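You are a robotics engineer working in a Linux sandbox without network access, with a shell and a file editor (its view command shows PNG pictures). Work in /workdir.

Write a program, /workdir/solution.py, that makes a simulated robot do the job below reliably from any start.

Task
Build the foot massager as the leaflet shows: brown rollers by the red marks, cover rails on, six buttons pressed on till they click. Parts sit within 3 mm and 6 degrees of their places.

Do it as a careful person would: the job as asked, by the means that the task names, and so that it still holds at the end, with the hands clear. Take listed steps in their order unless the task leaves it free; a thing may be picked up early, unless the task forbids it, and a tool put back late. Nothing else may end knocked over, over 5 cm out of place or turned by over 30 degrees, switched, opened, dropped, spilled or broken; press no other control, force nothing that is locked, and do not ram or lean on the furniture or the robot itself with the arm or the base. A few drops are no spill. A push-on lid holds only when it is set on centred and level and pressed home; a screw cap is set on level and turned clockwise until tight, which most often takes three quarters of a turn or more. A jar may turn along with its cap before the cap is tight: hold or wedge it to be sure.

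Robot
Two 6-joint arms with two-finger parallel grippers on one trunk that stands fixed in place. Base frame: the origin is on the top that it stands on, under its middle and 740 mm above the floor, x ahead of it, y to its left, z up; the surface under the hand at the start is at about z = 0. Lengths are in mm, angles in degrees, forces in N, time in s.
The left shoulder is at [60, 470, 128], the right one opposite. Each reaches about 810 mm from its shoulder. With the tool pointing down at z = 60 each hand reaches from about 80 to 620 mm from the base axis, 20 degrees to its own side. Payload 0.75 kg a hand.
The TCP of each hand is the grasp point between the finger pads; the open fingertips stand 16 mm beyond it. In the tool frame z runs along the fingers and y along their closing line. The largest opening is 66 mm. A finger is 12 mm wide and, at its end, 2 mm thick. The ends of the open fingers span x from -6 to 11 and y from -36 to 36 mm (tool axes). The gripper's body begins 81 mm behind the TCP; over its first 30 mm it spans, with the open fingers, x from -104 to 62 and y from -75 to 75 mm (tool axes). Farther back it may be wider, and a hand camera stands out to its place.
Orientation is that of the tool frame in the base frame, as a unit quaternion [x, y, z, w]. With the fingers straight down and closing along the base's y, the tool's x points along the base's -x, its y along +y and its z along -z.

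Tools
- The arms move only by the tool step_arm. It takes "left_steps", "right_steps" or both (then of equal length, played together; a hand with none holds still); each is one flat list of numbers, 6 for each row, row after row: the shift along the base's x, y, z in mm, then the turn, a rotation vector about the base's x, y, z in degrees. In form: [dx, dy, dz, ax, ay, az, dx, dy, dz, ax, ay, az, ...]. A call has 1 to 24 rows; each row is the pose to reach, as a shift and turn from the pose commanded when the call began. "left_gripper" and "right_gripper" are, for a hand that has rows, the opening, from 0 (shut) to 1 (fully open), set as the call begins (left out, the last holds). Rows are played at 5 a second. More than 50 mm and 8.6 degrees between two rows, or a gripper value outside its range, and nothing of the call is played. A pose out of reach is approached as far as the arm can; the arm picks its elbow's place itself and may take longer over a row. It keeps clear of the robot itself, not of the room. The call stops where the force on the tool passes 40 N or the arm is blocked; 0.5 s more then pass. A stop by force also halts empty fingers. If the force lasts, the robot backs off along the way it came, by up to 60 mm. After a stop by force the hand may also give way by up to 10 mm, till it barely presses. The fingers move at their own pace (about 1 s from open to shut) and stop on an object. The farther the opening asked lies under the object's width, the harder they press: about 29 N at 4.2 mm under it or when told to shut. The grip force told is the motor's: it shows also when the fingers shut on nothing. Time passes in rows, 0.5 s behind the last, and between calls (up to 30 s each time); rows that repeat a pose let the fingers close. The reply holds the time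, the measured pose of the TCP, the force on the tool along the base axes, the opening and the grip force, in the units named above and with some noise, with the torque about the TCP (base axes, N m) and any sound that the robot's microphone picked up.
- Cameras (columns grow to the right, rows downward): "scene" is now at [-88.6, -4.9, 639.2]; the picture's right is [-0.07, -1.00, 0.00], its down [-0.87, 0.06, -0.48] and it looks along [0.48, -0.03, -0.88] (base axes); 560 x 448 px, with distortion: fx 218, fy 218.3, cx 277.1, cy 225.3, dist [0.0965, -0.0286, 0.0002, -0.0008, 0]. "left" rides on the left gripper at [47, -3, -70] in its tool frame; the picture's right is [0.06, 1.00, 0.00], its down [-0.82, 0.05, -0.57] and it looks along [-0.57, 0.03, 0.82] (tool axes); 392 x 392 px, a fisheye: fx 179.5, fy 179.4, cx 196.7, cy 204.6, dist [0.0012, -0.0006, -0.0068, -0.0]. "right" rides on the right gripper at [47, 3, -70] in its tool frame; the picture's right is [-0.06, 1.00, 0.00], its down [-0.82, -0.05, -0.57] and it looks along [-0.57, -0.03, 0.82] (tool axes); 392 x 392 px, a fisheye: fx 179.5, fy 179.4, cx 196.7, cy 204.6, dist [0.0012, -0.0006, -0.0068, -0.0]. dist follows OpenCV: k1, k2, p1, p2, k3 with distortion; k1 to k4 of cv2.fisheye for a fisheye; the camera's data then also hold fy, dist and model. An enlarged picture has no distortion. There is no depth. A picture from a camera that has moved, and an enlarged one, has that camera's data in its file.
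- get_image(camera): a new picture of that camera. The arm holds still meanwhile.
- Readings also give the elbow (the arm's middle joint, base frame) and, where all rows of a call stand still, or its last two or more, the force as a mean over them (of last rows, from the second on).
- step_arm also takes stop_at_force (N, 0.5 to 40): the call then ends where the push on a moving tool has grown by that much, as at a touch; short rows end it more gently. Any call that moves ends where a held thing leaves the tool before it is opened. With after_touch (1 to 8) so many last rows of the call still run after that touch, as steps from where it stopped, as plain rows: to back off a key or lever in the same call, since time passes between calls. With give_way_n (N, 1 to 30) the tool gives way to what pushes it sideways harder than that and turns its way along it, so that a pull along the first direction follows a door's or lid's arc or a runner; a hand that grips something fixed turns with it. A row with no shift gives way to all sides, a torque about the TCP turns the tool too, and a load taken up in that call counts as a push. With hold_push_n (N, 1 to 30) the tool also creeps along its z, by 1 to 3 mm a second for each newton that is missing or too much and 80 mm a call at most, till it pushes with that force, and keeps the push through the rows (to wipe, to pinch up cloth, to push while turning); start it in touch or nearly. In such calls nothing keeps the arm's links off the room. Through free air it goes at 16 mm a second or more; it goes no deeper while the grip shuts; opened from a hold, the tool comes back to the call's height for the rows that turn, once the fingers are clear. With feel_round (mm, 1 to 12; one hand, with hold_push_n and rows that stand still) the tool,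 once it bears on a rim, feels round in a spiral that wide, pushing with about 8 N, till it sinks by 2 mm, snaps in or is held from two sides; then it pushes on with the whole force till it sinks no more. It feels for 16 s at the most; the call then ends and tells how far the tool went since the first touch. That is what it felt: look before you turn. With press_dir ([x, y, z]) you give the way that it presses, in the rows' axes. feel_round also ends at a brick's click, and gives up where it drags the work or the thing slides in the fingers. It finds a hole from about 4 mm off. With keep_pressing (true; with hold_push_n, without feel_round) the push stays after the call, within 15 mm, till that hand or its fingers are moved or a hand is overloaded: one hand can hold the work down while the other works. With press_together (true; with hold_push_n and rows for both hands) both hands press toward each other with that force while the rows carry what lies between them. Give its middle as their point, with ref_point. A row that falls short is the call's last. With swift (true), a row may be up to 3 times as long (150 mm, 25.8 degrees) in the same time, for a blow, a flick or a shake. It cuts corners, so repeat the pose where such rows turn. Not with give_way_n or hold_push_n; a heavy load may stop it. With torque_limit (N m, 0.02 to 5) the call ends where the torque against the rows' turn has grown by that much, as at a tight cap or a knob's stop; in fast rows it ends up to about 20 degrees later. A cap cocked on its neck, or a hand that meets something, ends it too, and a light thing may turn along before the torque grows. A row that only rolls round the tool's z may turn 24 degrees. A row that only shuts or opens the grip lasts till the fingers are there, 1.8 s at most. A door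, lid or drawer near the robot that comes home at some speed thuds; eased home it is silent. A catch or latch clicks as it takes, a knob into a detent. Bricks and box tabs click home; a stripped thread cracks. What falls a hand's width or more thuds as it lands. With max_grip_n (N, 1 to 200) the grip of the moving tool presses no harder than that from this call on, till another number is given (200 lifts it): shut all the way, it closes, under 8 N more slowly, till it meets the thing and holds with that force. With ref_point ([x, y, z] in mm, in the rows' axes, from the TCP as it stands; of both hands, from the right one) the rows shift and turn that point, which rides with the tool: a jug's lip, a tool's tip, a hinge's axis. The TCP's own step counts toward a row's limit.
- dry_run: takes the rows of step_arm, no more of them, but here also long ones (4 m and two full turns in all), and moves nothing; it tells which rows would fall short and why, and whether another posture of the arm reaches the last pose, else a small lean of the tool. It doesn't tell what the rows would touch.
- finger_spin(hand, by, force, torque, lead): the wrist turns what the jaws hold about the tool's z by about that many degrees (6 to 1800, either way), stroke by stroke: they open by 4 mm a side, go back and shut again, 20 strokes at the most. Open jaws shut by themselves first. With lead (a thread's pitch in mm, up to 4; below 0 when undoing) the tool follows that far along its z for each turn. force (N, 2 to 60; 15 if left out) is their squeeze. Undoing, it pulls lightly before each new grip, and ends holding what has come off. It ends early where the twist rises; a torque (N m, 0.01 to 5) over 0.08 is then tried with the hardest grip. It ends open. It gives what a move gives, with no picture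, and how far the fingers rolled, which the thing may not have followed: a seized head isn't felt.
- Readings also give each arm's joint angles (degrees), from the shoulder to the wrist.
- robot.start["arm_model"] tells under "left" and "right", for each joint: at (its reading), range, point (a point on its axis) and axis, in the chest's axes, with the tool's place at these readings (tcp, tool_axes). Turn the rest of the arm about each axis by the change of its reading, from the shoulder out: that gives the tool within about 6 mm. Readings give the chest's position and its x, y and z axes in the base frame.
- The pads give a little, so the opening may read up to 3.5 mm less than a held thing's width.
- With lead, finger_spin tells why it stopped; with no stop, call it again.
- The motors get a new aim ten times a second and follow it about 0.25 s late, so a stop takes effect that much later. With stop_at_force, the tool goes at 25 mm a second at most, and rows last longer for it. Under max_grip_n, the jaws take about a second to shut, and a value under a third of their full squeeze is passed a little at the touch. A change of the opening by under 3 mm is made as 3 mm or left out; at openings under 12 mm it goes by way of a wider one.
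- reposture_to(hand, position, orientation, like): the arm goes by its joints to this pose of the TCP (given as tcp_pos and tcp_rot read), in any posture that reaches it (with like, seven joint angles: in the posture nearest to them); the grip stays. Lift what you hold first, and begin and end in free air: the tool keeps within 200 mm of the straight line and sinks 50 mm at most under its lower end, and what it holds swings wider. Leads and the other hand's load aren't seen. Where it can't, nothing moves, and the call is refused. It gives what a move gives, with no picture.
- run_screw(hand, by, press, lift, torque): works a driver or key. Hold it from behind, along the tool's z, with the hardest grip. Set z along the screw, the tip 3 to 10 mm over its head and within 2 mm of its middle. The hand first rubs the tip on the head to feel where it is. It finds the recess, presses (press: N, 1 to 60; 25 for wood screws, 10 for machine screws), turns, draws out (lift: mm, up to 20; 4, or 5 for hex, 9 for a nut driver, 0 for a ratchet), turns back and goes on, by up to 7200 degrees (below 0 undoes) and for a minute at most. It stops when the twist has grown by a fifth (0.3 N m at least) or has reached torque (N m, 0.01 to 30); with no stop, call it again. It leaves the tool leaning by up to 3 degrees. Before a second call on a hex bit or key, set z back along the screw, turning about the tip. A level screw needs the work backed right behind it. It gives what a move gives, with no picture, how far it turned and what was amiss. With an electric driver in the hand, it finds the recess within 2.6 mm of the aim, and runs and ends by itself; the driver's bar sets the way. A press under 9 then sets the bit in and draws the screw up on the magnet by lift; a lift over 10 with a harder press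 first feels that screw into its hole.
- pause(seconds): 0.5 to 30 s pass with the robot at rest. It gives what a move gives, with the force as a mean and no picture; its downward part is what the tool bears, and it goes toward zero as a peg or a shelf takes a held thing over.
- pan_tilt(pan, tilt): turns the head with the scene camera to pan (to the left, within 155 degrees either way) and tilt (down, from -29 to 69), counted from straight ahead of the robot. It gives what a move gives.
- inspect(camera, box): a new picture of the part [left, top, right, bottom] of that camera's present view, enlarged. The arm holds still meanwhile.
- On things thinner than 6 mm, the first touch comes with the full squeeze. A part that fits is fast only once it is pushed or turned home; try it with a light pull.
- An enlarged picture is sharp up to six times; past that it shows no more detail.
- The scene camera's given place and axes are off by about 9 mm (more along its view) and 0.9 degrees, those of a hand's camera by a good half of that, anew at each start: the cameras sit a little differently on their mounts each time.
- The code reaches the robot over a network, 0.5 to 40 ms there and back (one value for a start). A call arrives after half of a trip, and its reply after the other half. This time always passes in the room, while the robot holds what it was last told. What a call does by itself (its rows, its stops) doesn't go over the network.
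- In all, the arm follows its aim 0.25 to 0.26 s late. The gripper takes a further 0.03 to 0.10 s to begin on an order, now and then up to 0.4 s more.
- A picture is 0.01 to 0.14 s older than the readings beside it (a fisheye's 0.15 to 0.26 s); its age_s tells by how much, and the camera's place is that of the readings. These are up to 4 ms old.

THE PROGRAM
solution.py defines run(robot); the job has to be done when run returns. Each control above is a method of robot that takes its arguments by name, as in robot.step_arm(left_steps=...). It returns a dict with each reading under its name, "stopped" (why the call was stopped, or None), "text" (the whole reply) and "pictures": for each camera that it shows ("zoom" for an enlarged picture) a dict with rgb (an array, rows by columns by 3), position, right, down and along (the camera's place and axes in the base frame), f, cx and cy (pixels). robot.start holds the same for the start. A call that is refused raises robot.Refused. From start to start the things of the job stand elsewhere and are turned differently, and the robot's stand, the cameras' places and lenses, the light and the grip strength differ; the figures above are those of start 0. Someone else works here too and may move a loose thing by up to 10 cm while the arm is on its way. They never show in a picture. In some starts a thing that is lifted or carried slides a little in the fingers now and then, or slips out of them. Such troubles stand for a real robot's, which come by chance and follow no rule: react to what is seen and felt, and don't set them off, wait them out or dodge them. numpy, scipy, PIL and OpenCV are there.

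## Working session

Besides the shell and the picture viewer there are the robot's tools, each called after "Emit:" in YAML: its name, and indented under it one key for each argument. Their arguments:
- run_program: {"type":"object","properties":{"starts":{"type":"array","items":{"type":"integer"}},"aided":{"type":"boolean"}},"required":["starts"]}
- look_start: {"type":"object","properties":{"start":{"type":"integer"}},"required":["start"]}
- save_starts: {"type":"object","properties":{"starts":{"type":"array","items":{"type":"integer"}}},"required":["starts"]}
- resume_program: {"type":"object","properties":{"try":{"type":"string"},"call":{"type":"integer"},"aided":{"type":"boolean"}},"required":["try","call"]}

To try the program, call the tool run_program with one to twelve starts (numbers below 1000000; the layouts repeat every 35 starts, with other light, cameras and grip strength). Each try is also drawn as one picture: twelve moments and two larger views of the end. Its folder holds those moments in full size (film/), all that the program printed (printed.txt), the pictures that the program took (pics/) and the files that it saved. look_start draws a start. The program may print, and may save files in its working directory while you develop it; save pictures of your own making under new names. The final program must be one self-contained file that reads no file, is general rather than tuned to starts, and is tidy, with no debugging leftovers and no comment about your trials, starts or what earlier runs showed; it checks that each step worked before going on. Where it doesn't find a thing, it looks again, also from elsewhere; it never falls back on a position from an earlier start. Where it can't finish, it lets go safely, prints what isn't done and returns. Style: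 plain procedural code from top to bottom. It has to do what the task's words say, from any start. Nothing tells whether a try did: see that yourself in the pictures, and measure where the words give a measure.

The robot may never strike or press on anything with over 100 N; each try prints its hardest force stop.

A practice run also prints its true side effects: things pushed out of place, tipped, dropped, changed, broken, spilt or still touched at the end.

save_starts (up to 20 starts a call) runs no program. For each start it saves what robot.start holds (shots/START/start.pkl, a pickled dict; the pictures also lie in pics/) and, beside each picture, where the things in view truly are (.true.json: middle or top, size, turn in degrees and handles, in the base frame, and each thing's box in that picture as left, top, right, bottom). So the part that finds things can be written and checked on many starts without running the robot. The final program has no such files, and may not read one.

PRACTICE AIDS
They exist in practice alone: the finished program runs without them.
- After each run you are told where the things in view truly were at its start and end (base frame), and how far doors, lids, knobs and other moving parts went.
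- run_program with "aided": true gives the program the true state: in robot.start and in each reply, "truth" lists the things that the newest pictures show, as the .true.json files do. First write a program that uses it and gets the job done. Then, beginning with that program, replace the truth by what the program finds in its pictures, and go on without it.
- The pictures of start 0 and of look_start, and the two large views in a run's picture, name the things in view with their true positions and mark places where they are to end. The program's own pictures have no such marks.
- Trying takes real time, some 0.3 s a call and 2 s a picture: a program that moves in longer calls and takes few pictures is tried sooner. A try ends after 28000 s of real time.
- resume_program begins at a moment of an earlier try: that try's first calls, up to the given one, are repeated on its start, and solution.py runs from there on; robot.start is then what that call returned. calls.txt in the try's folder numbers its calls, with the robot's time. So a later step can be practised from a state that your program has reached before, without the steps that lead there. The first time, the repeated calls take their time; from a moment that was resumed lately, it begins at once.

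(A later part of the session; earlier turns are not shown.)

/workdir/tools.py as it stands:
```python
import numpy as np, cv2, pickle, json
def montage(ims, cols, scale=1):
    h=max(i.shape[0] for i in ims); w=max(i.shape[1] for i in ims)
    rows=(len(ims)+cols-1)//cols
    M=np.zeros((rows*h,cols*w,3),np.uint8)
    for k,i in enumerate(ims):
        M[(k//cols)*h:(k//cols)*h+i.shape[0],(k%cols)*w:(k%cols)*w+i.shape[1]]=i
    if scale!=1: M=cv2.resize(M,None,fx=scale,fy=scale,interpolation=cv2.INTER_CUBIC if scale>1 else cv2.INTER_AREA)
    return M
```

```bash
cd /workdir; ls runs/004_start0 runs/004_start0/*; cat runs/004_start0/calls.txt; head -50 runs/004_start0/printed.txt; python3 -c "
from tools import *
import glob
f=sorted(glob.glob('runs/004_start0/pics/*zoom*.png')); print(f)
ims=[cv2.imread(x) for x in f]
cv2.imwrite('v/a.png',montage(ims[1:5],2,1.5))
cv2.imwrite('v/b.png',montage(ims[5:9],2,1.5))
"
```

```text
runs/004_start0/calls.txt
runs/004_start0/film.png
runs/004_start0/printed.txt
runs/004_start0/solution.py

runs/004_start0:
calls.txt
film
film.png
pics
printed.txt
solution.py

runs/004_start0/film:
00_0s.png
01_0s.png
02_0s.png
03_3s.png
04_3s.png
05_3s.png
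06_3s.png
07_3s.png
08_3s.png
09_3s.png
10_3s.png
11_3s.png

runs/004_start0/pics:
000_left.json
000_left.png
000_right.json
000_right.png
000_scene.json
000_scene.png
003_scene.json
003_scene.png
004_zoom.json
004_zoom.png
005_zoom.json
005_zoom.png
006_zoom.json
006_zoom.png
007_zoom.json
007_zoom.png
008_zoom.json
008_zoom.png
009_zoom.json
009_zoom.png
010_zoom.json
010_zoom.png
011_zoom.json
011_zoom.png
012_zoom.json
012_zoom.png
1 1.9 s step_arm
2 3.1 s pan_tilt
3 3.1 s get_image
4 3.1 s inspect
5 3.1 s inspect
6 3.1 s inspect
7 3.2 s inspect
8 3.2 s inspect
9 3.2 s inspect
10 3.2 s inspect
11 3.2 s inspect
12 3.3 s inspect
time_s: 1.9
left_tcp_pos: [291.4, 293.4, 259.0]
left_tcp_rot: [0.001, 1.0, 0.004, -0.005]
left_wrist_force: [3.8, -2.0, 1.7]
left_ft_torque: [-0.1, -0.14, -0.03]
left_opening: 66.0
left_finger_force: 0.0
left_joint angles: [37.4, -12.2, 0.0, 97.4, 0.0, 95.5, 37.2]
left_elbow: [55.9, 473.0, 434.1]
right_tcp_pos: [322.7, -265.3, 260.8]
right_tcp_rot: [-0.001, 1.0, -0.004, -0.005]
right_wrist_force: [-0.8, -1.1, -1.4]
right_ft_torque: [0.11, -0.11, 0.01]
right_opening: 66.0
right_finger_force: 0.1
right_joint angles: [37.9, -4.2, 0.0, 88.7, 0.0, 96.4, 37.7]
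right_elbow: [89.1, -447.1, 432.0]
left joints allow a turn about the tool's z of: [210.0, -130.0]
chest position: [-0.0, 0.1, 128.0]
chest axes: [[1.0, 0.0, 0.0], [0.0, 1.0, 0.0], [0.0, 0.0, 1.0]]
head pan, tilt: [-3.9, 61.1]
time_s: 3.1
left_tcp_pos: [291.0, 293.8, 258.7]
left_tcp_rot: [0.002, 1.0, 0.004, -0.006]
left_wrist_force: [3.9, -2.0, 2.5]
left_ft_torque: [-0.07, -0.16, 0.02]
left_opening: 66.0
left_finger_force: 0.1
left_joint angles: [37.3, -12.2, 0.0, 97.5, 0.0, 95.6, 37.1]
left_elbow: [55.9, 473.0, 434.1]
right_tcp_pos: [322.7, -265.3, 260.8]
right_tcp_rot: [-0.001, 1.0, -0.004, -0.005]
right_wrist_force: [-0.6, -1.4, -1.2]
right_ft_torque: [0.06, -0.11, -0.02]
right_opening: 66.0
right_finger_force: 0.1
right_joint angles: [37.9, -4.2, 0.0, 88.7, 0.0, 96.4, 37.7]
right_elbow: [89.1, -447.1, 432.0]
chest position: [-0.0, 0.1, 128.0]
chest axes: [[1.0, 0.0, 0.0], [0.0, 1.0, 0.0], [0.0, 0.0, 1.0]]
head pan, tilt: [0.1, 50.1]
taken
3.49 times; it has an f, cx and cy of its own
{'position': array([-7.490e+01,  2.000e-01,  6.542e+02]), 'right': array([ 0.0013, -1.    ,  0.    ]), 'down': array([-0.767 , -0.001 , -0.6417]), 'along': array([ 0.6417,  0.0008, -0.767 ]), 'f': 760.7, 'cx': 306.9, 'cy': 366.3, 'age_s': 0.031, 'rgb': (445, 560, 3)}
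6.51 times; it has an f, cx and cy of its own
{'position': array([-7.490e+01,  2.000e-01,  6.542e+02]), 'right': array([ 0.0013, -1.    ,  0.    ]), 'down': array([-0.767 , -0.001 , -0.6417]), 'along': array([ 0.6417,  0.0008, -0.767 ]), 'f': 1420.0, 'cx': 571.4, 'cy': 683.8, 'age_s': 0.018, 'rgb': (445, 560, 3)}
6.54 times; it has an f, cx and cy of its own
{'position': array([-7.490e+01,  2.000e-01,  6.542e+02]), 'right': array([ 0.0013, -1.    ,  0.    ]), 'down': array([-0.7669, -0.001 , -0.6417]), 'along': array([ 0.6417,  0.0008, -0.7669]), 'f': 1424.7, 'cx': 90.2, 'cy': 686.1, 'age_s': 0.038, 'rgb': (445, 560, 3)}
6.39 times; it has an f, cx and cy of its own
{'position': array([-7.490e+01,  2.000e-01,  6.542e+02]), 'right': array([ 0.0013, -1.    ,  0.    ]), 'down': array([-0.7669, -0.001 , -0.6417]), 'along': array([ 0.6417,  0.0008, -0.7669]), 'f': 1393.5, 'cx': 567.0, 'cy': 300.4, 'age_s': 0.024, 'rgb': (445, 560, 3)}
['runs/004_start0/pics/004_zoom.png', 'runs/004_start0/pics/005_zoom.png', 'runs/004_start0/pics/006_zoom.png', 'runs/004_start0/pics/007_zoom.png', 'runs/004_start0/pics/008_zoom.png', 'runs/004_start0/pics/009_zoom.png', 'runs/004_start0/pics/010_zoom.png', 'runs/004_start0/pics/011_zoom.png', 'runs/004_start0/pics/012_zoom.png']
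```

View /workdir/v/a.png

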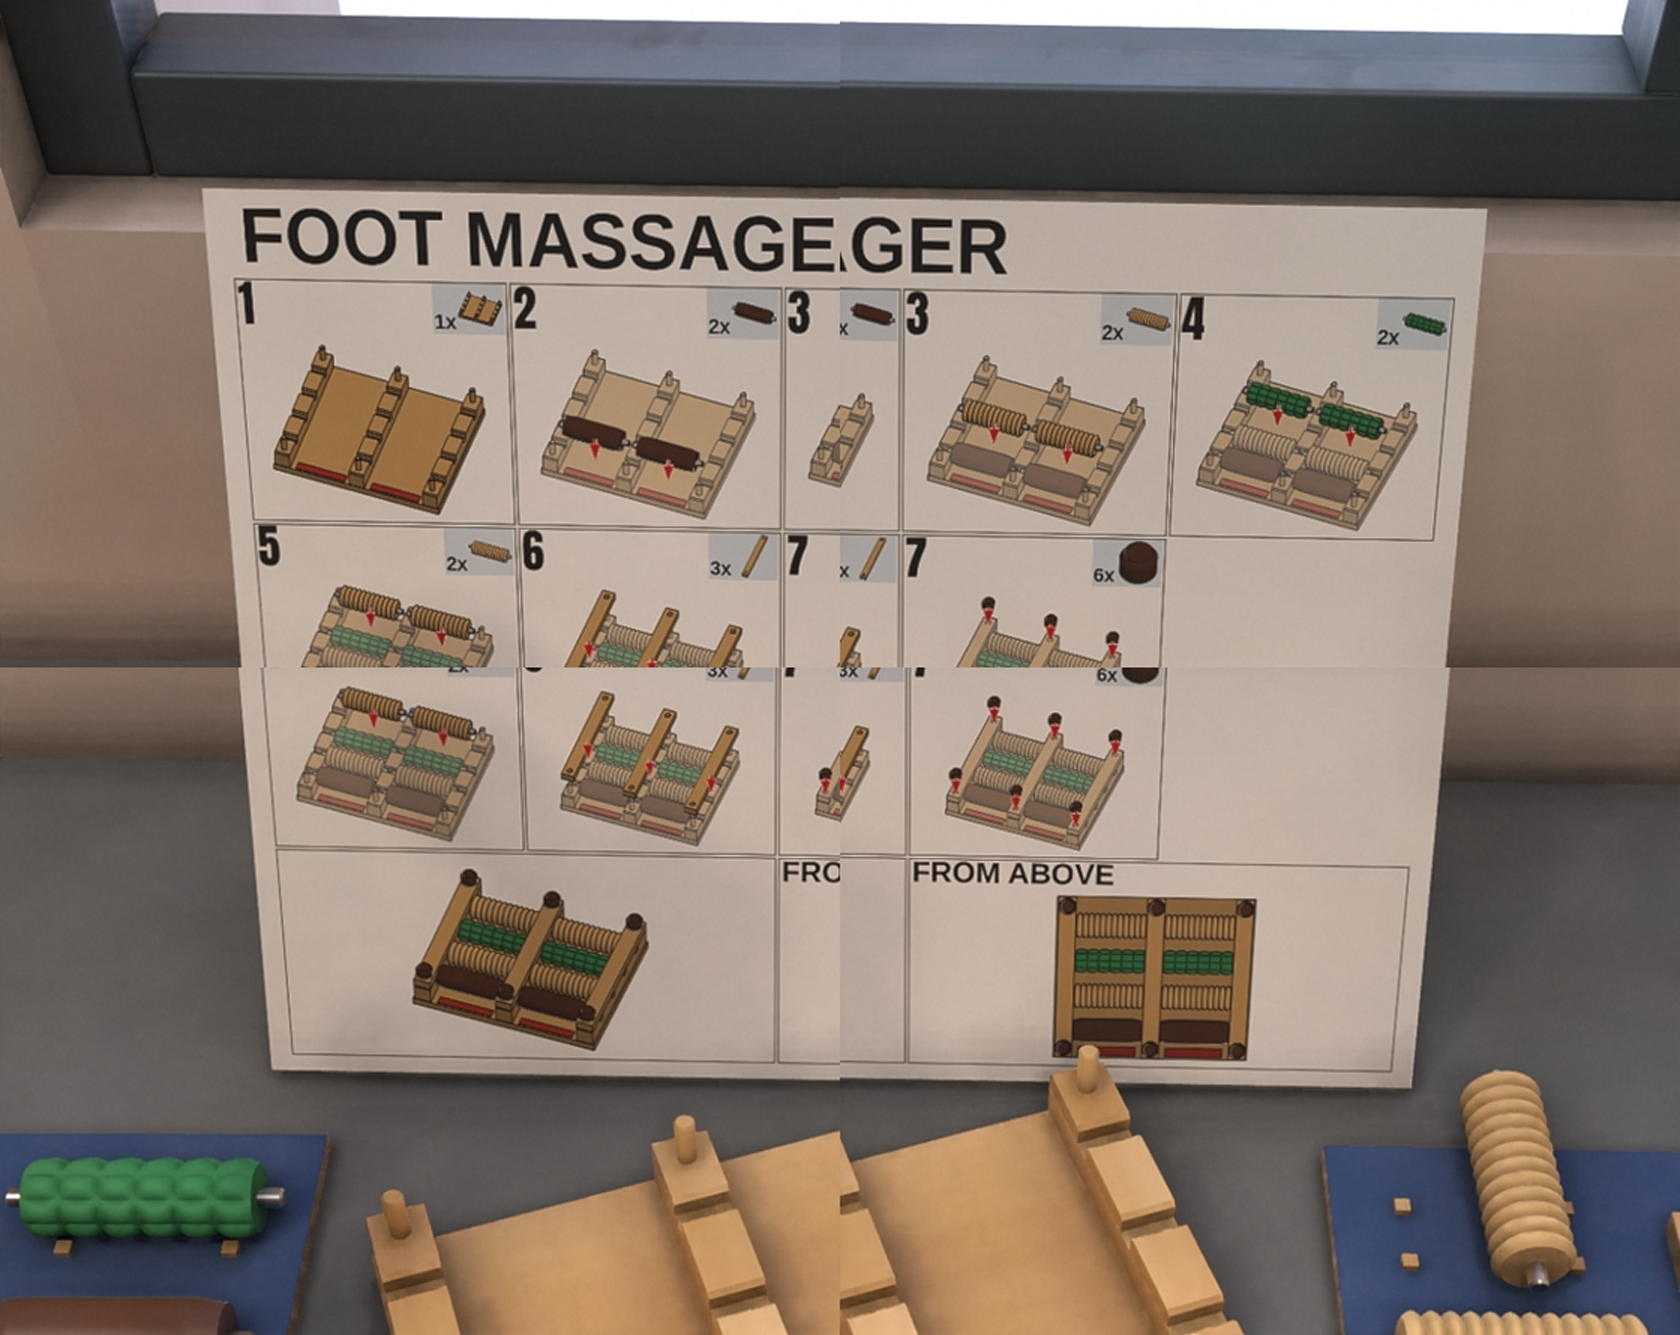

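View /workdir/v/b.png

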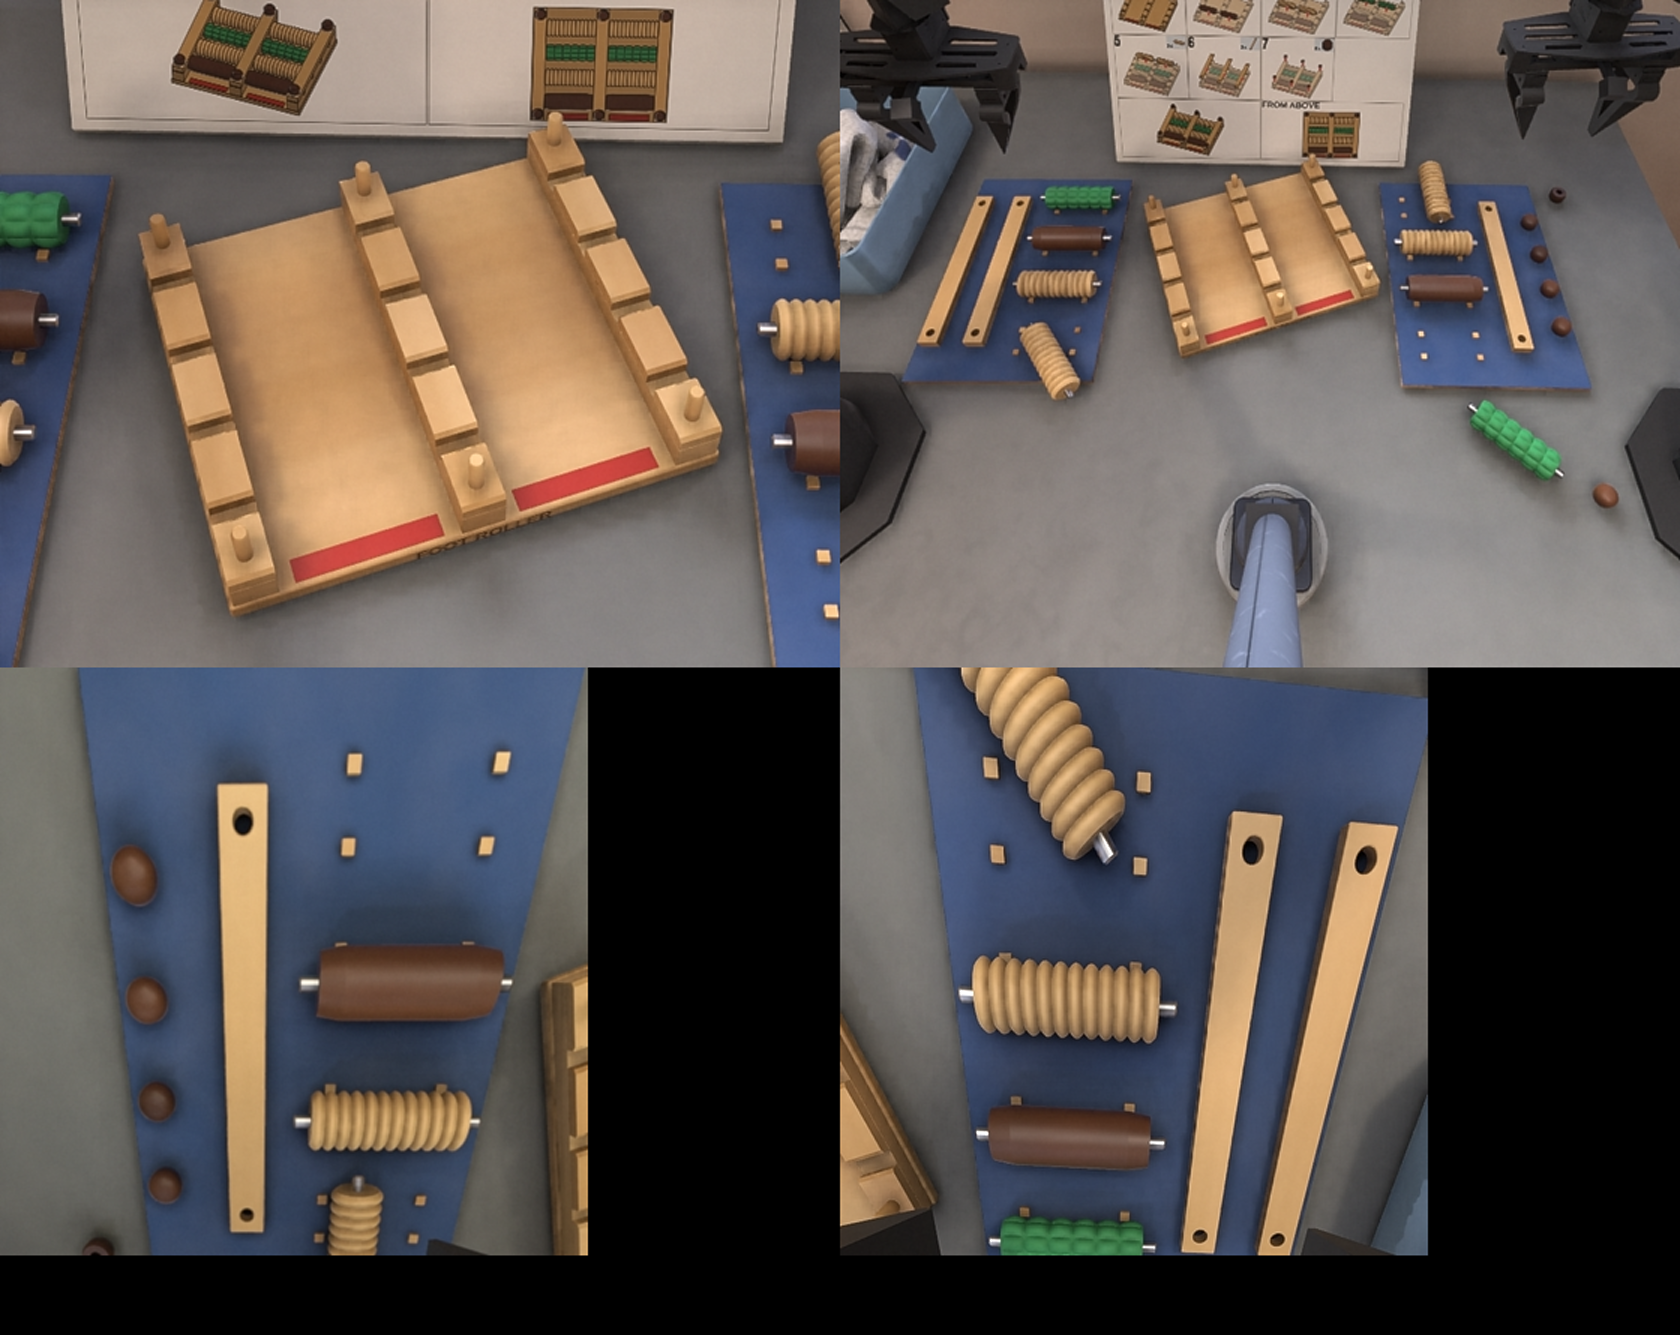

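View /workdir/runs/004_start0/film.png

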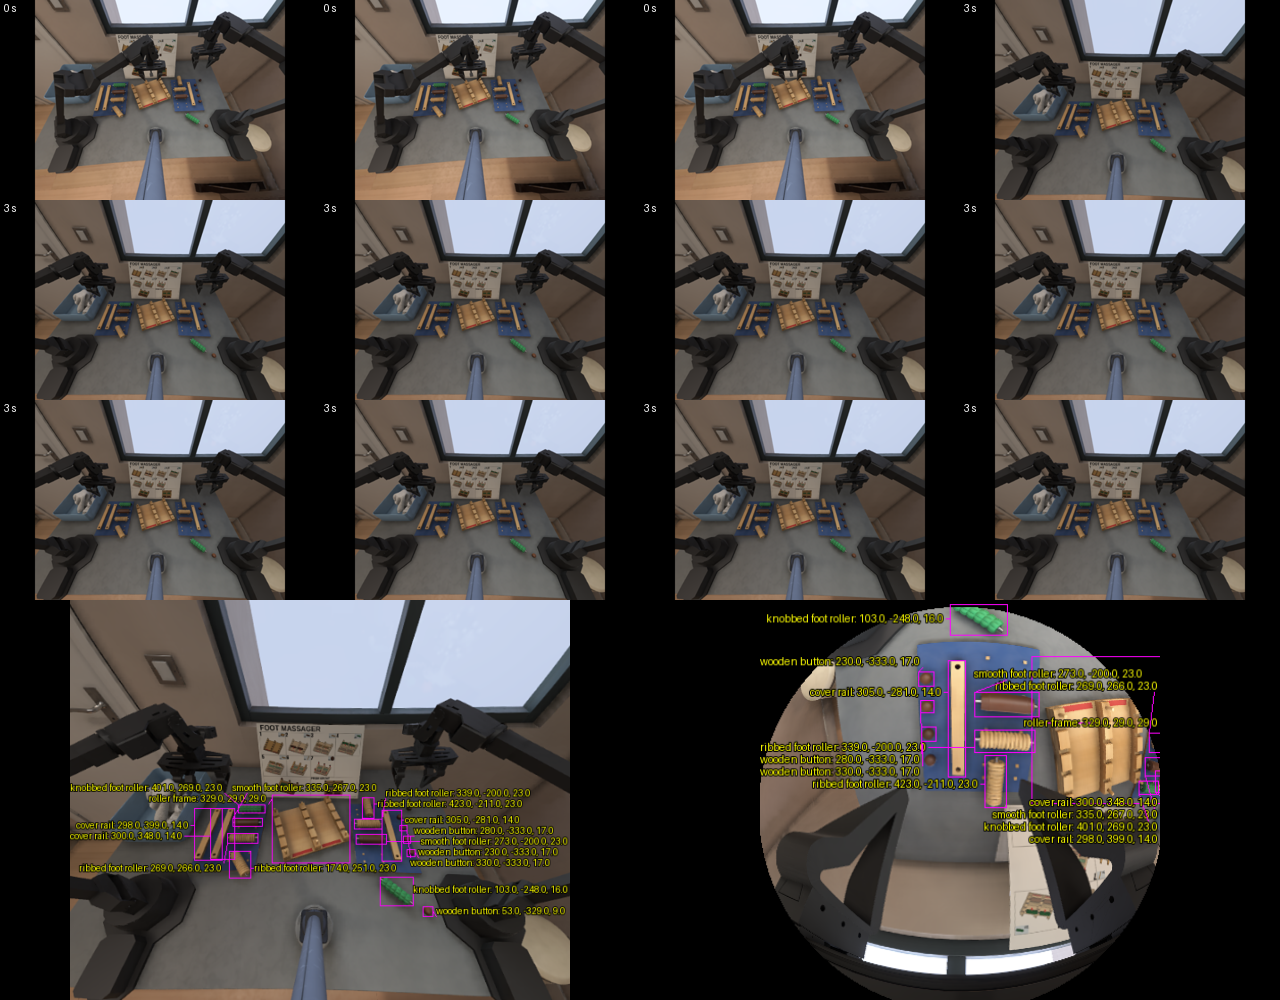

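```bash
cd /workdir; sed -n '127,400p' v/layouts.txt | grep -v "roller  "; python3 -c "
from tools import *
ims=[]
for s in range(35):
    d=pickle.load(open(f'shots/{s}/start.pkl','rb'))
    im=d['pictures']['right']['rgb'][0:240,40:330,::-1].copy()
    cv2.putText(im,str(s),(5,20),0,0.7,(0,255,255),2)
    ims.append(im)
cv2.imwrite('v/m1.png',montage(ims[:20],5,1.3))
cv2.imwrite('v/m2.png',montage(ims[20:],5,1.3))
"
```

```text
== 18 16
   cover r (338,406,14|-90,0) (339,355,14|-90,0) (355,-281,14|-90,0)
   knobbed (99,-219,16|-78,9) (439,274,23|-90,3)
   ribbed  (241,274,23|-90,3) (307,274,23|-90,3) (389,-200,23|-90,3) (455,-200,23|-90,3)
   smooth  (323,-200,23|-90,3) (373,274,23|-90,3)
   wooden  (144,-332,9|42,0) (193,-381,9|19,0) (330,-333,17|-90,0) (380,-333,17|-90,0)
== 19 16
   cover r (334,365,13|-107,10) (343,291,14|-90,0) (355,-331,14|-90,0)
   knobbed (178,-238,20|13,14) (444,211,23|-90,3)
   ribbed  (246,210,23|-90,3) (312,210,23|-90,3) (389,-250,23|-90,3) (455,-250,23|-90,3)
   smooth  (323,-250,23|-90,3) (378,211,23|-90,3)
   wooden  (162,-389,9|-14,0) (256,-435,9|-162,0) (330,-383,17|-90,0) (369,-410,12|-148,30)
== 20 16
   cover r (303,406,14|-79,0) (313,356,14|-79,0) (355,-281,14|-90,0)
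   knobbed (124,-133,16|42,92) (426,296,23|-79,3)
   ribbed  (232,257,23|-79,3) (297,270,23|-79,3) (387,-164,23|-79,11) (453,-200,23|-90,4)
   smooth  (321,-200,23|-90,4) (362,283,23|-79,3)
   wooden  (72,-337,9|-83,0) (268,-335,17|148,0) (330,-333,17|-90,0) (380,-333,17|-90,0)
== 21 16
   cover r (355,-281,14|-90,0) (355,341,14|-90,0) (355,392,14|-90,0)
   knobbed (151,-194,16|-101,0) (455,260,23|-90,3)
   ribbed  (219,235,23|-148,11) (323,260,23|-90,3) (389,-200,23|-90,3) (455,-200,23|-90,3)
   smooth  (323,-200,23|-90,3) (389,260,23|-90,3)
   wooden  (129,-331,9|-105,0) (275,-362,12|103,25) (330,-333,17|-90,0) (380,-333,17|-90,0)
== 22 16
   cover r (349,352,14|-94,0) (353,403,14|-94,0) (355,-281,14|-90,0)
   knobbed (168,-185,16|141,0) (443,264,23|-94,3)
   ribbed  (224,278,24|42,0) (312,273,23|-94,3) (389,-200,23|-90,3) (455,-200,23|-90,3)
   smooth  (323,-200,23|-90,3) (377,269,23|-94,3)
   wooden  (169,-374,9|141,0) (280,-333,17|-90,0) (330,-333,17|-90,0) (380,-333,17|-90,0)
== 23 16
   cover r (319,397,14|-79,0) (329,347,14|-79,0) (355,-281,14|-90,0)
   knobbed (219,-187,24|-4,0) (443,287,23|-79,3)
   ribbed  (249,248,23|-79,3) (314,261,23|-79,3) (389,-200,23|-90,3) (497,-204,24|88,0)
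   smooth  (323,-200,23|-90,3) (378,274,23|-79,3)
   wooden  (159,-378,9|3,0) (280,-333,17|-90,0) (331,-388,9|-40,180) (380,-333,17|-90,0)
== 24 16
   cover r (335,406,14|-87,0) (337,355,14|-87,0) (355,-281,14|-90,0)
   knobbed (172,-200,19|-21,47) (470,251,24|-78,1)
   ribbed  (243,270,23|-87,3) (309,273,23|-87,3) (389,-164,23|-91,11) (455,-200,23|-90,4)
   smooth  (323,-200,23|-90,3) (375,276,23|-87,3)
   wooden  (85,-343,9|136,0) (273,-383,9|175,180) (330,-333,17|-90,0) (380,-333,17|-90,0)
== 25 16
   cover r (342,311,14|-99,0) (350,361,14|-99,0) (355,-331,14|-90,0)
   knobbed (128,-208,16|-144,0) (428,215,23|-99,3)
   ribbed  (232,246,23|-99,3) (297,236,23|-99,3) (389,-250,23|-90,3) (455,-250,23|-90,3)
   smooth  (323,-250,23|-90,3) (363,225,23|-99,3)
   wooden  (261,-429,9|-110,0) (280,-383,17|-90,0) (330,-383,17|-90,0) (380,-383,17|-90,0)
== 26 16
   cover r (355,-281,14|-90,0) (355,341,14|-90,0) (355,392,14|-90,0)
   knobbed (257,-200,23|-90,3) (628,341,16|98,115)
   ribbed  (225,274,23|-3,11) (323,260,23|-90,3) (389,-200,23|-90,3) (455,-200,23|-90,3)
   smooth  (323,-200,23|-90,3) (389,260,23|-90,3)
   wooden  (158,-363,9|-54,0) (250,-326,17|139,0) (322,-326,17|49,0) (374,-380,9|46,180)
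== 27 16
   cover r (355,341,14|-90,0) (355,392,14|-90,0) (359,-271,14|-87,0)
   knobbed (78,-175,16|67,0) (496,241,23|84,11)
   ribbed  (225,261,23|-7,11) (323,260,23|-90,3) (389,-189,23|-87,3) (455,-185,23|-87,3)
   smooth  (323,-192,23|-87,3) (389,260,23|-90,3)
   wooden  (119,-351,9|-4,0) (278,-325,17|-119,0) (337,-325,17|-87,0) (387,-322,17|-87,0)
== 28 16
   cover r (355,-281,14|-90,0) (355,348,14|-88,0) (373,415,14|82,0)
   knobbed (149,-166,16|53,121) (504,287,23|175,15)
   ribbed  (229,264,23|-93,5) (324,266,23|-88,3) (389,-200,23|-90,3) (455,-200,23|-90,3)
   smooth  (323,-200,23|-90,3) (390,268,23|-88,3)
   wooden  (173,-321,9|73,0) (177,-384,9|-1,0) (290,-336,17|6,0) (380,-333,17|-90,0)
== 29 16
   cover r (318,389,14|-76,0) (330,339,14|-76,0) (355,-281,14|-90,0)
   knobbed (160,-195,16|-86,0) (446,284,23|-76,3)
   ribbed  (254,237,23|-76,3) (318,253,23|-76,3) (389,-200,23|-90,3) (455,-200,23|-90,3)
   smooth  (323,-200,23|-90,3) (382,269,23|-76,3)
   wooden  (159,-370,9|64,0) (242,-383,9|-138,0) (341,-347,17|-146,0) (380,-333,17|-90,0)
== 30 16
   cover r (299,377,14|-80,0) (308,327,14|-80,0) (355,-281,14|-90,0)
   knobbed (132,-200,16|-18,0) (420,264,23|-80,3)
   ribbed  (225,230,23|-80,3) (290,241,23|-80,3) (389,-200,23|-90,3) (455,-200,23|-90,3)
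   smooth  (323,-200,23|-90,3) (355,253,23|-80,3)
   wooden  (230,-333,17|-90,0) (280,-333,17|-90,0) (330,-333,17|-90,0) (380,-333,17|-90,0)
== 31 16
   cover r (342,354,14|-92,0) (345,405,14|-92,0) (355,-281,14|-90,0)
   knobbed (102,-228,16|-152,0) (439,269,23|-92,3)
   ribbed  (239,246,23|-94,3) (307,275,23|-92,3) (389,-200,23|-90,3) (455,-200,23|-90,3)
   smooth  (323,-200,23|-90,3) (373,272,23|-92,3)
   wooden  (145,-371,9|124,0) (177,-338,9|13,180) (351,-384,9|171,180) (393,-361,12|1,29)
== 32 16
   cover r (286,405,14|97,0) (355,-281,14|-90,0) (355,341,14|-90,0)
   knobbed (233,-145,23|-8,11) (455,260,23|-90,3)
   ribbed  (257,260,23|-90,3) (323,260,23|-90,3) (387,-200,23|-90,3) (516,-202,15|93,146)
   smooth  (321,-200,23|-90,3) (389,260,23|-90,3)
   wooden  (179,-331,9|-72,180) (280,-333,17|-90,0) (330,-333,17|-90,0) (368,-362,12|97,27)
== 33 16
   cover r (313,392,14|-87,0) (316,341,14|-87,0) (355,-281,14|-90,0)
   knobbed (131,-197,16|-54,0) (421,266,23|-86,3)
   ribbed  (223,254,23|-86,3) (289,258,23|-86,3) (389,-200,23|-90,3) (455,-200,23|-90,3)
   smooth  (323,-200,23|-90,3) (355,262,23|-86,3)
   wooden  (164,-345,9|-159,0) (280,-333,17|-90,0) (321,-324,17|-17,0) (380,-333,17|-90,0)
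== 34 16
   cover r (355,-281,14|-90,0) (361,352,14|-93,0) (363,403,14|-93,0)
   knobbed (231,-142,23|-109,11) (624,332,16|92,82)
   ribbed  (259,276,23|-93,3) (325,273,23|-93,3) (389,-200,23|-90,3) (455,-200,23|-90,3)
   smooth  (323,-200,23|-90,3) (391,270,23|-93,3)
   wooden  (171,-330,9|71,0) (172,-377,9|-17,0) (342,-325,17|-105,0) (380,-333,17|-90,0)
```

View /workdir/v/m1.png

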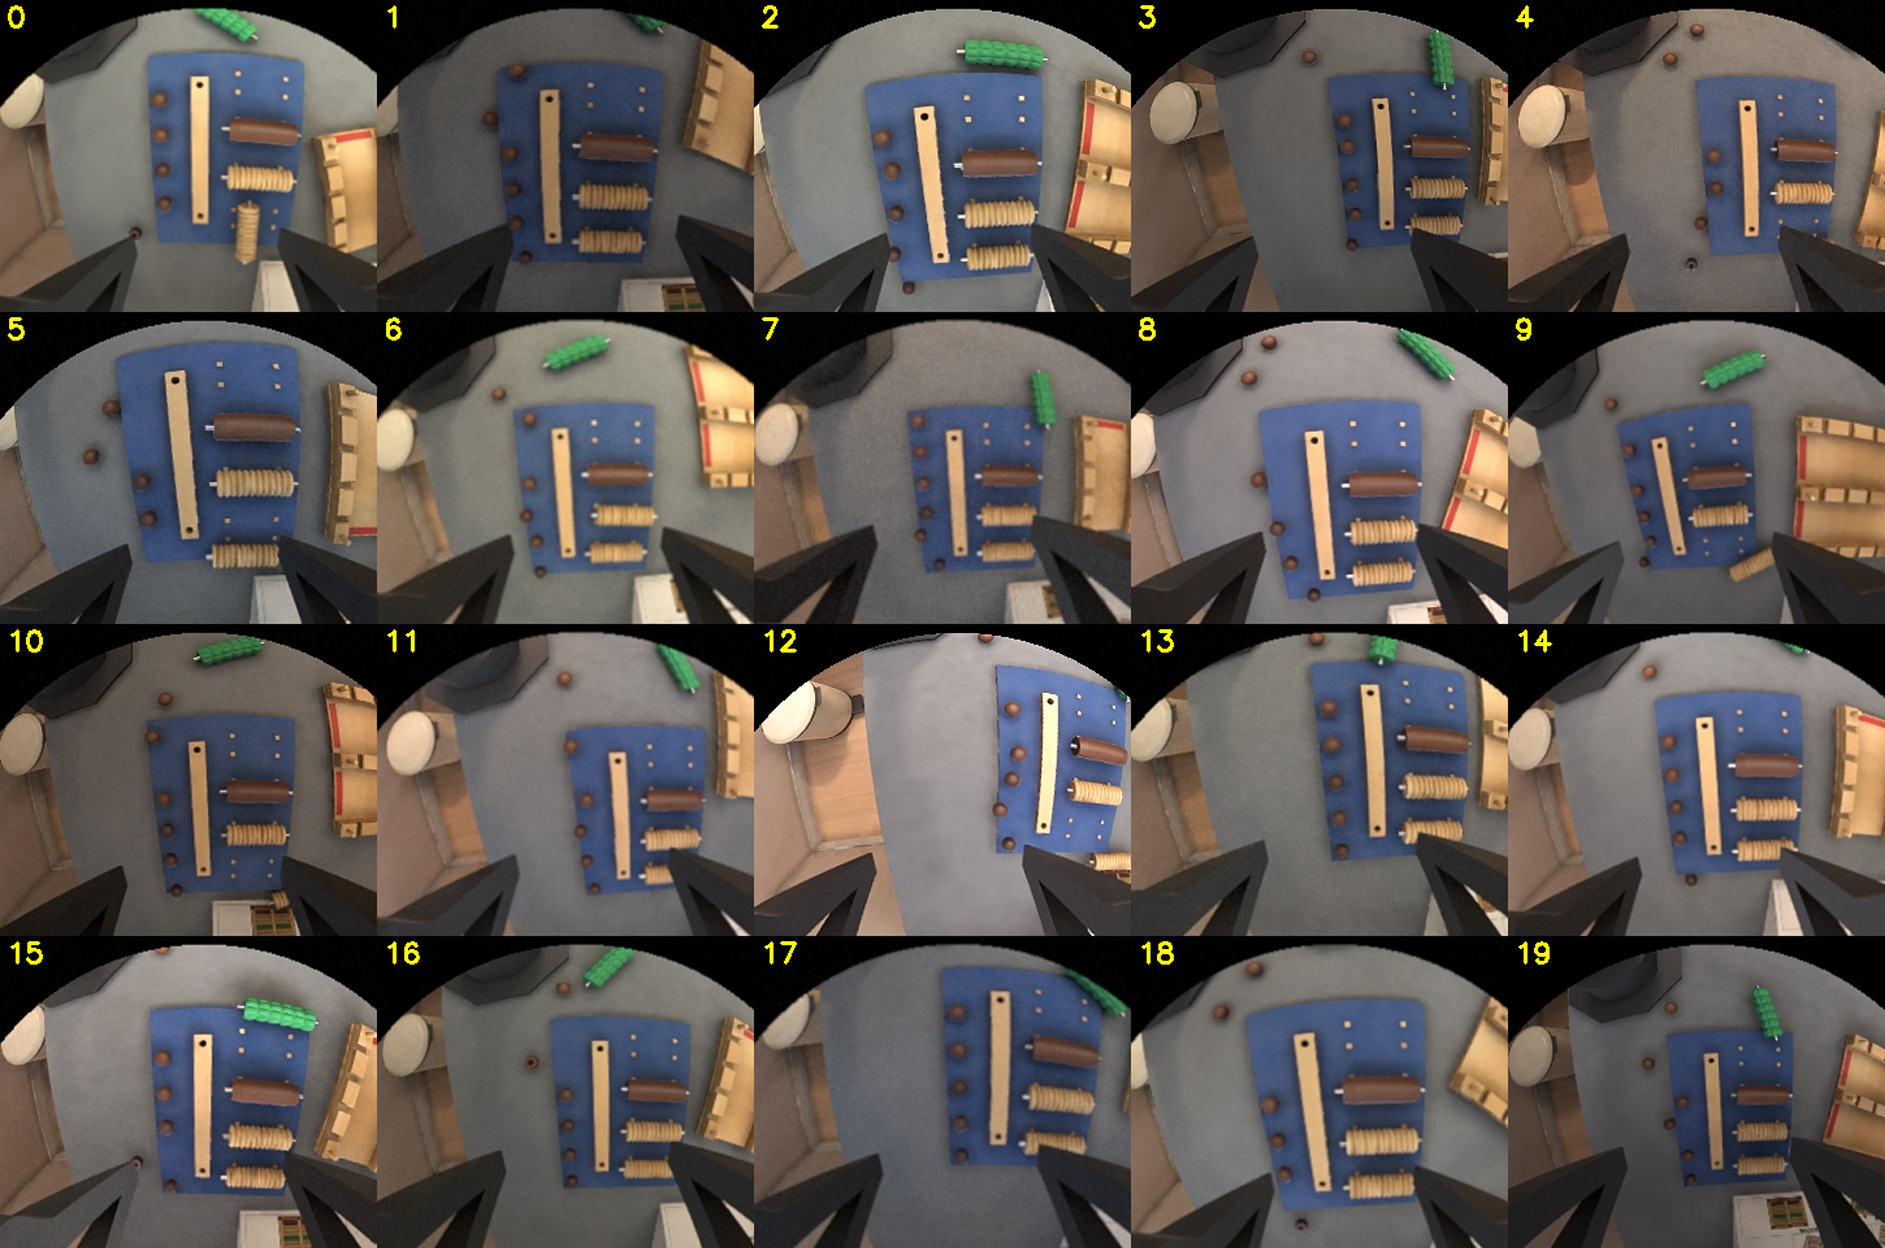

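```bash
cd /workdir; mkdir -p dev; cat > dev/base.py <<'E'
import numpy as np, cv2, pickle, time
from scipy.spatial.transform import Rotation as Rot
DOWN = np.diag([-1.0, 1.0, -1.0])
def Rz(a): return Rot.from_euler('z', a, degrees=True).as_matrix()
def rv(v): return Rot.from_rotvec(v, degrees=True).as_matrix()
def vr(R): return Rot.from_matrix(R).as_rotvec(degrees=True)
LOG=[]
S={}
def note(r, tag=''):
    if 'left_tcp_pos' in r: S.update({k:v for k,v in r.items() if k not in('pictures','truth')})
    LOG.append((tag,{k:v for k,v in r.items()},dict(S)))
    return r
def pose(h): return np.array(S[h+'_tcp_pos'],float), Rot.from_quat(S[h+'_tcp_rot']).as_matrix()
def rows(d,w,n=None,hold=0,mm=40,deg=7):
    d=np.array(d,float); w=np.array(w,float)
    if n is None: n=int(max(1,np.ceil(np.linalg.norm(d)/mm),np.ceil(np.linalg.norm(w)/deg)))
    return [float(x) for k in list(range(1,n+1))+[n]*hold for x in np.r_[d,w]*k/n]
def step(robot,h,d,w=(0,0,0),grip=None,n=None,hold=0,tag='',**kw):
    a={h+'_steps':rows(d,w,n,hold)}
    if grip is not None: a[h+'_gripper']=grip
    return note(robot.step_arm(**a,**kw),tag)
def goto(robot,h,p,R,it=2,**kw):
    for k in range(it):
        p0,R0=pose(h)
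        d=np.array(p)-p0; w=vr(R@R0.T)
        m=int(max(1,np.ceil(np.linalg.norm(d)/40/22),np.ceil(np.linalg.norm(w)/7/22)))
        for j in range(m): r=step(robot,h,d/m,w/m,**kw)
    return r
def pic(robot,c,tag=''): return note(robot.get_image(camera=c),tag)
def zoom(robot,c,box,tag=''): return note(robot.inspect(camera=c,box=[int(b) for b in box]),tag)
def dump(): pickle.dump(LOG,open('log.pkl','wb'))
E
cat > dev/e1.py <<'E'
def run(robot):
    note(robot.start)
    t0=time.time()
    print('keys',list(step(robot,'left',[0,0,0]).keys()))
    F=np.array([329,29,0.]); RF=Rz(-70)
    for yaw,loc,z in [(20,(0,-20),200),(20,(0,-20),130),(20,(-56,-60),100),(20,(56,30),100),(-70,(0,0),180),(-70,(-56,-60),100),(-70,(56,20),100),(-70,(-100,60),90),(-25,(-60,-60),140)]:
        goto(robot,'left',F+RF@np.r_[loc,z],Rz(yaw)@DOWN)
        print(yaw,loc,z,S['left_tcp_pos'],S['left_joint angles'],S['left_wrist_force'],time.time()-t0)
        pic(robot,'left','frame')
        zoom(robot,'left',[116,60,276,220],'framez')
    goto(robot,'left',[300,250,200],Rz(0)@DOWN)
    for p,yaw in [((230,-333,50),0),((450,-390,60),0),((300,-200,70),0),((300,-200,70),90),((210,-281,50),0)]:
        goto(robot,'right',np.array(p)+[0,0,40],Rz(yaw)@DOWN,it=1)
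        goto(robot,'right',p,Rz(yaw)@DOWN)
        print(p,S['right_tcp_pos'],S['right_joint angles'],S['right_wrist_force'],time.time()-t0)
        pic(robot,'right','part')
        zoom(robot,'right',[136,80,256,200],'partz')
    goto(robot,'right',[300,-250,200],DOWN)
    for g in (0.75,0.5,0.3,0.0):
        step(robot,'right',[0,0,0],grip=g,hold=4); print(g,S['right_opening'],S['right_finger_force'])
        pic(robot,'right','fingers')
    zoom(robot,'right',[136,140,256,260],'fingersz')
    dump()
E
cat dev/base.py dev/e1.py > solution.py
```

```text
(no output)
```

Emit:
run_program:
  starts: [0]
  aided: true

```text
start 0: the program ran to its end; ended at 53 s after 75 calls; force stops 0; side effects: none; picture: runs/005_start0/film.png
truly, at the start (base frame, mm): roller frame middle [329.0, 29.0, 29.0], turned -70.0 degrees; smooth foot roller middle [335.0, 267.0, 23.0], turned -89.0 degrees; ribbed foot roller middle [174.0, 251.0, 23.0], turned -140.0 degrees; knobbed foot roller middle [401.0, 269.0, 23.0], turned -89.0 degrees; ribbed foot roller middle [269.0, 266.0, 23.0], turned -89.0 degrees; smooth foot roller middle [273.0, -200.0, 23.0], turned -90.0 degrees; ribbed foot roller middle [423.0, -211.0, 23.0], turned -179.0 degrees; knobbed foot roller middle [103.0, -248.0, 16.0], turned 50.0 degrees; ribbed foot roller middle [339.0, -200.0, 23.0], turned -90.0 degrees; cover rail middle [300.0, 348.0, 14.0], turned -89.0 degrees; cover rail middle [298.0, 399.0, 14.0], turned -89.0 degrees; cover rail middle [305.0, -281.0, 14.0], turned -90.0 degrees; wooden button middle [53.0, -329.0, 9.0], turned 169.0 degrees; wooden button middle [230.0, -333.0, 17.0], turned -90.0 degrees; wooden button middle [280.0, -333.0, 17.0],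 turned -90.0 degrees; wooden button middle [330.0, -333.0, 17.0], turned -90.0 degrees
truly, at the end (base frame, mm): roller frame middle [329.0, 29.0, 29.0], turned -70.0 degrees; smooth foot roller middle [335.0, 267.0, 23.0], turned -89.0 degrees; ribbed foot roller middle [174.0, 251.0, 23.0], turned -140.0 degrees; knobbed foot roller middle [401.0, 269.0, 23.0], turned -89.0 degrees; ribbed foot roller middle [269.0, 266.0, 23.0], turned -89.0 degrees; smooth foot roller middle [273.0, -200.0, 23.0], turned -90.0 degrees; ribbed foot roller middle [423.0, -211.0, 23.0], turned -179.0 degrees; knobbed foot roller middle [103.0, -248.0, 16.0], turned 50.0 degrees; ribbed foot roller middle [339.0, -200.0, 23.0], turned -90.0 degrees; cover rail middle [300.0, 348.0, 14.0], turned -89.0 degrees; cover rail middle [298.0, 399.0, 14.0], turned -89.0 degrees; cover rail middle [305.0, -281.0, 14.0], turned -90.0 degrees; wooden button middle [53.0, -329.0, 9.0], turned 169.0 degrees; wooden button middle [230.0, -333.0, 17.0], turned -90.0 degrees; wooden button middle [280.0, -333.0, 17.0], turned -90.0 degrees; wooden button middle [330.0, -333.0, 17.0], turned -90.0 degrees
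keys ['stopped', 'text', 'time_s', 'left_tcp_pos', 'left_tcp_rot', 'left_wrist_force', 'left_mean force', 'left_ft_torque', 'left_opening', 'left_finger_force', 'left_joint angles', 'left_elbow', 'right_tcp_pos', 'right_tcp_rot', 'right_wrist_force', 'right_mean force', 'right_ft_torque', 'right_opening', 'right_finger_force', 'right_joint angles', 'right_elbow', "left joints allow a turn about the tool's z of", 'chest position', 'chest axes', 'head pan, tilt', 'truth', 'pictures']
20 (0, -20) 200 [309.7, 21.8, 196.6] [61.0, 34.6, 0.0, 44.7, -0.2, 101.0, 80.8] [2.1, -4.1, -1.9] 0.6176731586456299
20 (0, -20) 130 [310.4, 22.4, 132.5] [60.7, 32.4, 0.0, 60.8, 0.1, 86.1, 80.9] [5.2, -8.4, 1.5] 1.6083710193634033
20 (-56, -60) 100 [253.6, 63.1, 99.7] [64.5, 21.2, 0.0, 85.5, 0.1, 73.4, 84.6] [2.3, -4.5, -0.5] 2.672083854675293
20 (56, 30) 100 [376.4, -14.8, 100.3] [56.8, 56.1, 0.0, 23.4, 0.1, 100.0, 76.9] [1.0, -2.2, 0.5] 3.735198736190796
-70 (0, 0) 180 [327.5, 29.4, 181.1] [58.6, 34.5, 0.0, 47.9, 0.3, 97.9, -11.9] [7.0, -9.6, 3.0] 5.151103258132935
-70 (-56, -60) 100 [251.4, 63.9, 104.8] [65.0, 20.1, 0.0, 86.3, -0.5, 73.0, -4.9] [-1.5, 2.2, -0.2] 6.156020402908325
-70 (56, 20) 100 [368.0, -18.9, 101.0] [57.8, 56.6, 0.0, 22.3, 0.1, 101.1, -12.2] [-5.2, 7.3, -1.2] 7.155828475952148
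-70 (-100, 60) 90 [349.9, 144.0, 88.6] [48.3, 19.2, 0.0, 91.0, 0.1, 69.9, -21.8] [5.1, -5.5, -0.8] 8.263236045837402
-25 (-60, -60) 140 [252.3, 63.3, 143.0] [64.8, 18.9, 0.0, 80.6, -0.2, 80.3, 40.0] [-0.6, 1.6, 0.7] 9.319132566452026
(230, -333, 50) [229.1, -332.6, 49.1] [39.0, -14.8, 0.0, 142.7, 0.1, 52.0, 39.0] [-1.0, 0.5, 3.4] 11.364532232284546
(450, -390, 60) [450.4, -390.1, 59.3] [11.5, 15.0, 0.0, 103.6, 0.2, 61.5, 11.2] [1.5, -0.7, 2.8] 12.779523611068726
(300, -200, 70) [300.1, -200.6, 70.1] [48.3, 7.5, 0.0, 111.9, -0.1, 60.2, 48.2] [0.3, 0.4, 3.3] 14.162125587463379
(300, -200, 70) [299.6, -199.9, 70.5] [48.5, 7.6, 0.0, 111.8, -0.2, 60.3, -41.7] [0.2, 1.5, 3.1] 15.969135761260986
(210, -281, 50) [208.4, -282.4, 47.7] [51.7, -10.2, 0.0, 138.6, 0.0, 52.0, 51.7] [-1.1, -1.2, 1.1] 17.823349237442017
0.75 49.9 0.0
0.5 33.0 0.2
0.3 20.0 0.0
0.0 0.0 23.0
```

```bash
cd /workdir; ls runs; ls runs/*5_start0; cat runs/*5_start0/printed.txt
```

```text
002_start1
004_start0
005_start0
calls.txt
film
film.png
log.pkl
pics
printed.txt
solution.py
keys ['stopped', 'text', 'time_s', 'left_tcp_pos', 'left_tcp_rot', 'left_wrist_force', 'left_mean force', 'left_ft_torque', 'left_opening', 'left_finger_force', 'left_joint angles', 'left_elbow', 'right_tcp_pos', 'right_tcp_rot', 'right_wrist_force', 'right_mean force', 'right_ft_torque', 'right_opening', 'right_finger_force', 'right_joint angles', 'right_elbow', "left joints allow a turn about the tool's z of", 'chest position', 'chest axes', 'head pan, tilt', 'truth', 'pictures']
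20 (0, -20) 200 [309.7, 21.8, 196.6] [61.0, 34.6, 0.0, 44.7, -0.2, 101.0, 80.8] [2.1, -4.1, -1.9] 0.6176731586456299
20 (0, -20) 130 [310.4, 22.4, 132.5] [60.7, 32.4, 0.0, 60.8, 0.1, 86.1, 80.9] [5.2, -8.4, 1.5] 1.6083710193634033
20 (-56, -60) 100 [253.6, 63.1, 99.7] [64.5, 21.2, 0.0, 85.5, 0.1, 73.4, 84.6] [2.3, -4.5, -0.5] 2.672083854675293
20 (56, 30) 100 [376.4, -14.8, 100.3] [56.8, 56.1, 0.0, 23.4, 0.1, 100.0, 76.9] [1.0, -2.2, 0.5] 3.735198736190796
-70 (0, 0) 180 [327.5, 29.4, 181.1] [58.6, 34.5, 0.0, 47.9, 0.3, 97.9, -11.9] [7.0, -9.6, 3.0] 5.151103258132935
-70 (-56, -60) 100 [251.4, 63.9, 104.8] [65.0, 20.1, 0.0, 86.3, -0.5, 73.0, -4.9] [-1.5, 2.2, -0.2] 6.156020402908325
-70 (56, 20) 100 [368.0, -18.9, 101.0] [57.8, 56.6, 0.0, 22.3, 0.1, 101.1, -12.2] [-5.2, 7.3, -1.2] 7.155828475952148
-70 (-100, 60) 90 [349.9, 144.0, 88.6] [48.3, 19.2, 0.0, 91.0, 0.1, 69.9, -21.8] [5.1, -5.5, -0.8] 8.263236045837402
-25 (-60, -60) 140 [252.3, 63.3, 143.0] [64.8, 18.9, 0.0, 80.6, -0.2, 80.3, 40.0] [-0.6, 1.6, 0.7] 9.319132566452026
(230, -333, 50) [229.1, -332.6, 49.1] [39.0, -14.8, 0.0, 142.7, 0.1, 52.0, 39.0] [-1.0, 0.5, 3.4] 11.364532232284546
(450, -390, 60) [450.4, -390.1, 59.3] [11.5, 15.0, 0.0, 103.6, 0.2, 61.5, 11.2] [1.5, -0.7, 2.8] 12.779523611068726
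(300, -200, 70) [300.1, -200.6, 70.1] [48.3, 7.5, 0.0, 111.9, -0.1, 60.2, 48.2] [0.3, 0.4, 3.3] 14.162125587463379
(300, -200, 70) [299.6, -199.9, 70.5] [48.5, 7.6, 0.0, 111.8, -0.2, 60.3, -41.7] [0.2, 1.5, 3.1] 15.969135761260986
(210, -281, 50) [208.4, -282.4, 47.7] [51.7, -10.2, 0.0, 138.6, 0.0, 52.0, 51.7] [-1.1, -1.2, 1.1] 17.823349237442017
0.75 49.9 0.0
0.5 33.0 0.2
0.3 20.0 0.0
0.0 0.0 23.0
```

```bash
cd /workdir; cat >> tools.py <<'E'
def pics(run, tagf=None):
    L=pickle.load(open(f'runs/{run}/log.pkl','rb'))
    out=[]
    for tag,r,S in L:
        for c,p in r.get('pictures',{}).items():
            if tagf is None or tag in tagf: out.append((tag,c,p,S,r))
    return out
def bgr(p): return np.ascontiguousarray(p['rgb'][:,:,::-1])
E
python3 -c "
from tools import *
P=pics('005_start0',('frame','framez'))
cv2.imwrite('v/a.png',montage([bgr(p[2]) for p in P[:16]],4,1.15))
P=pics('005_start0',('part','partz','fingers','fingersz'))
cv2.imwrite('v/b.png',montage([bgr(p[2]) for p in P],4,1.15))
"
```

```text
(no output)
```

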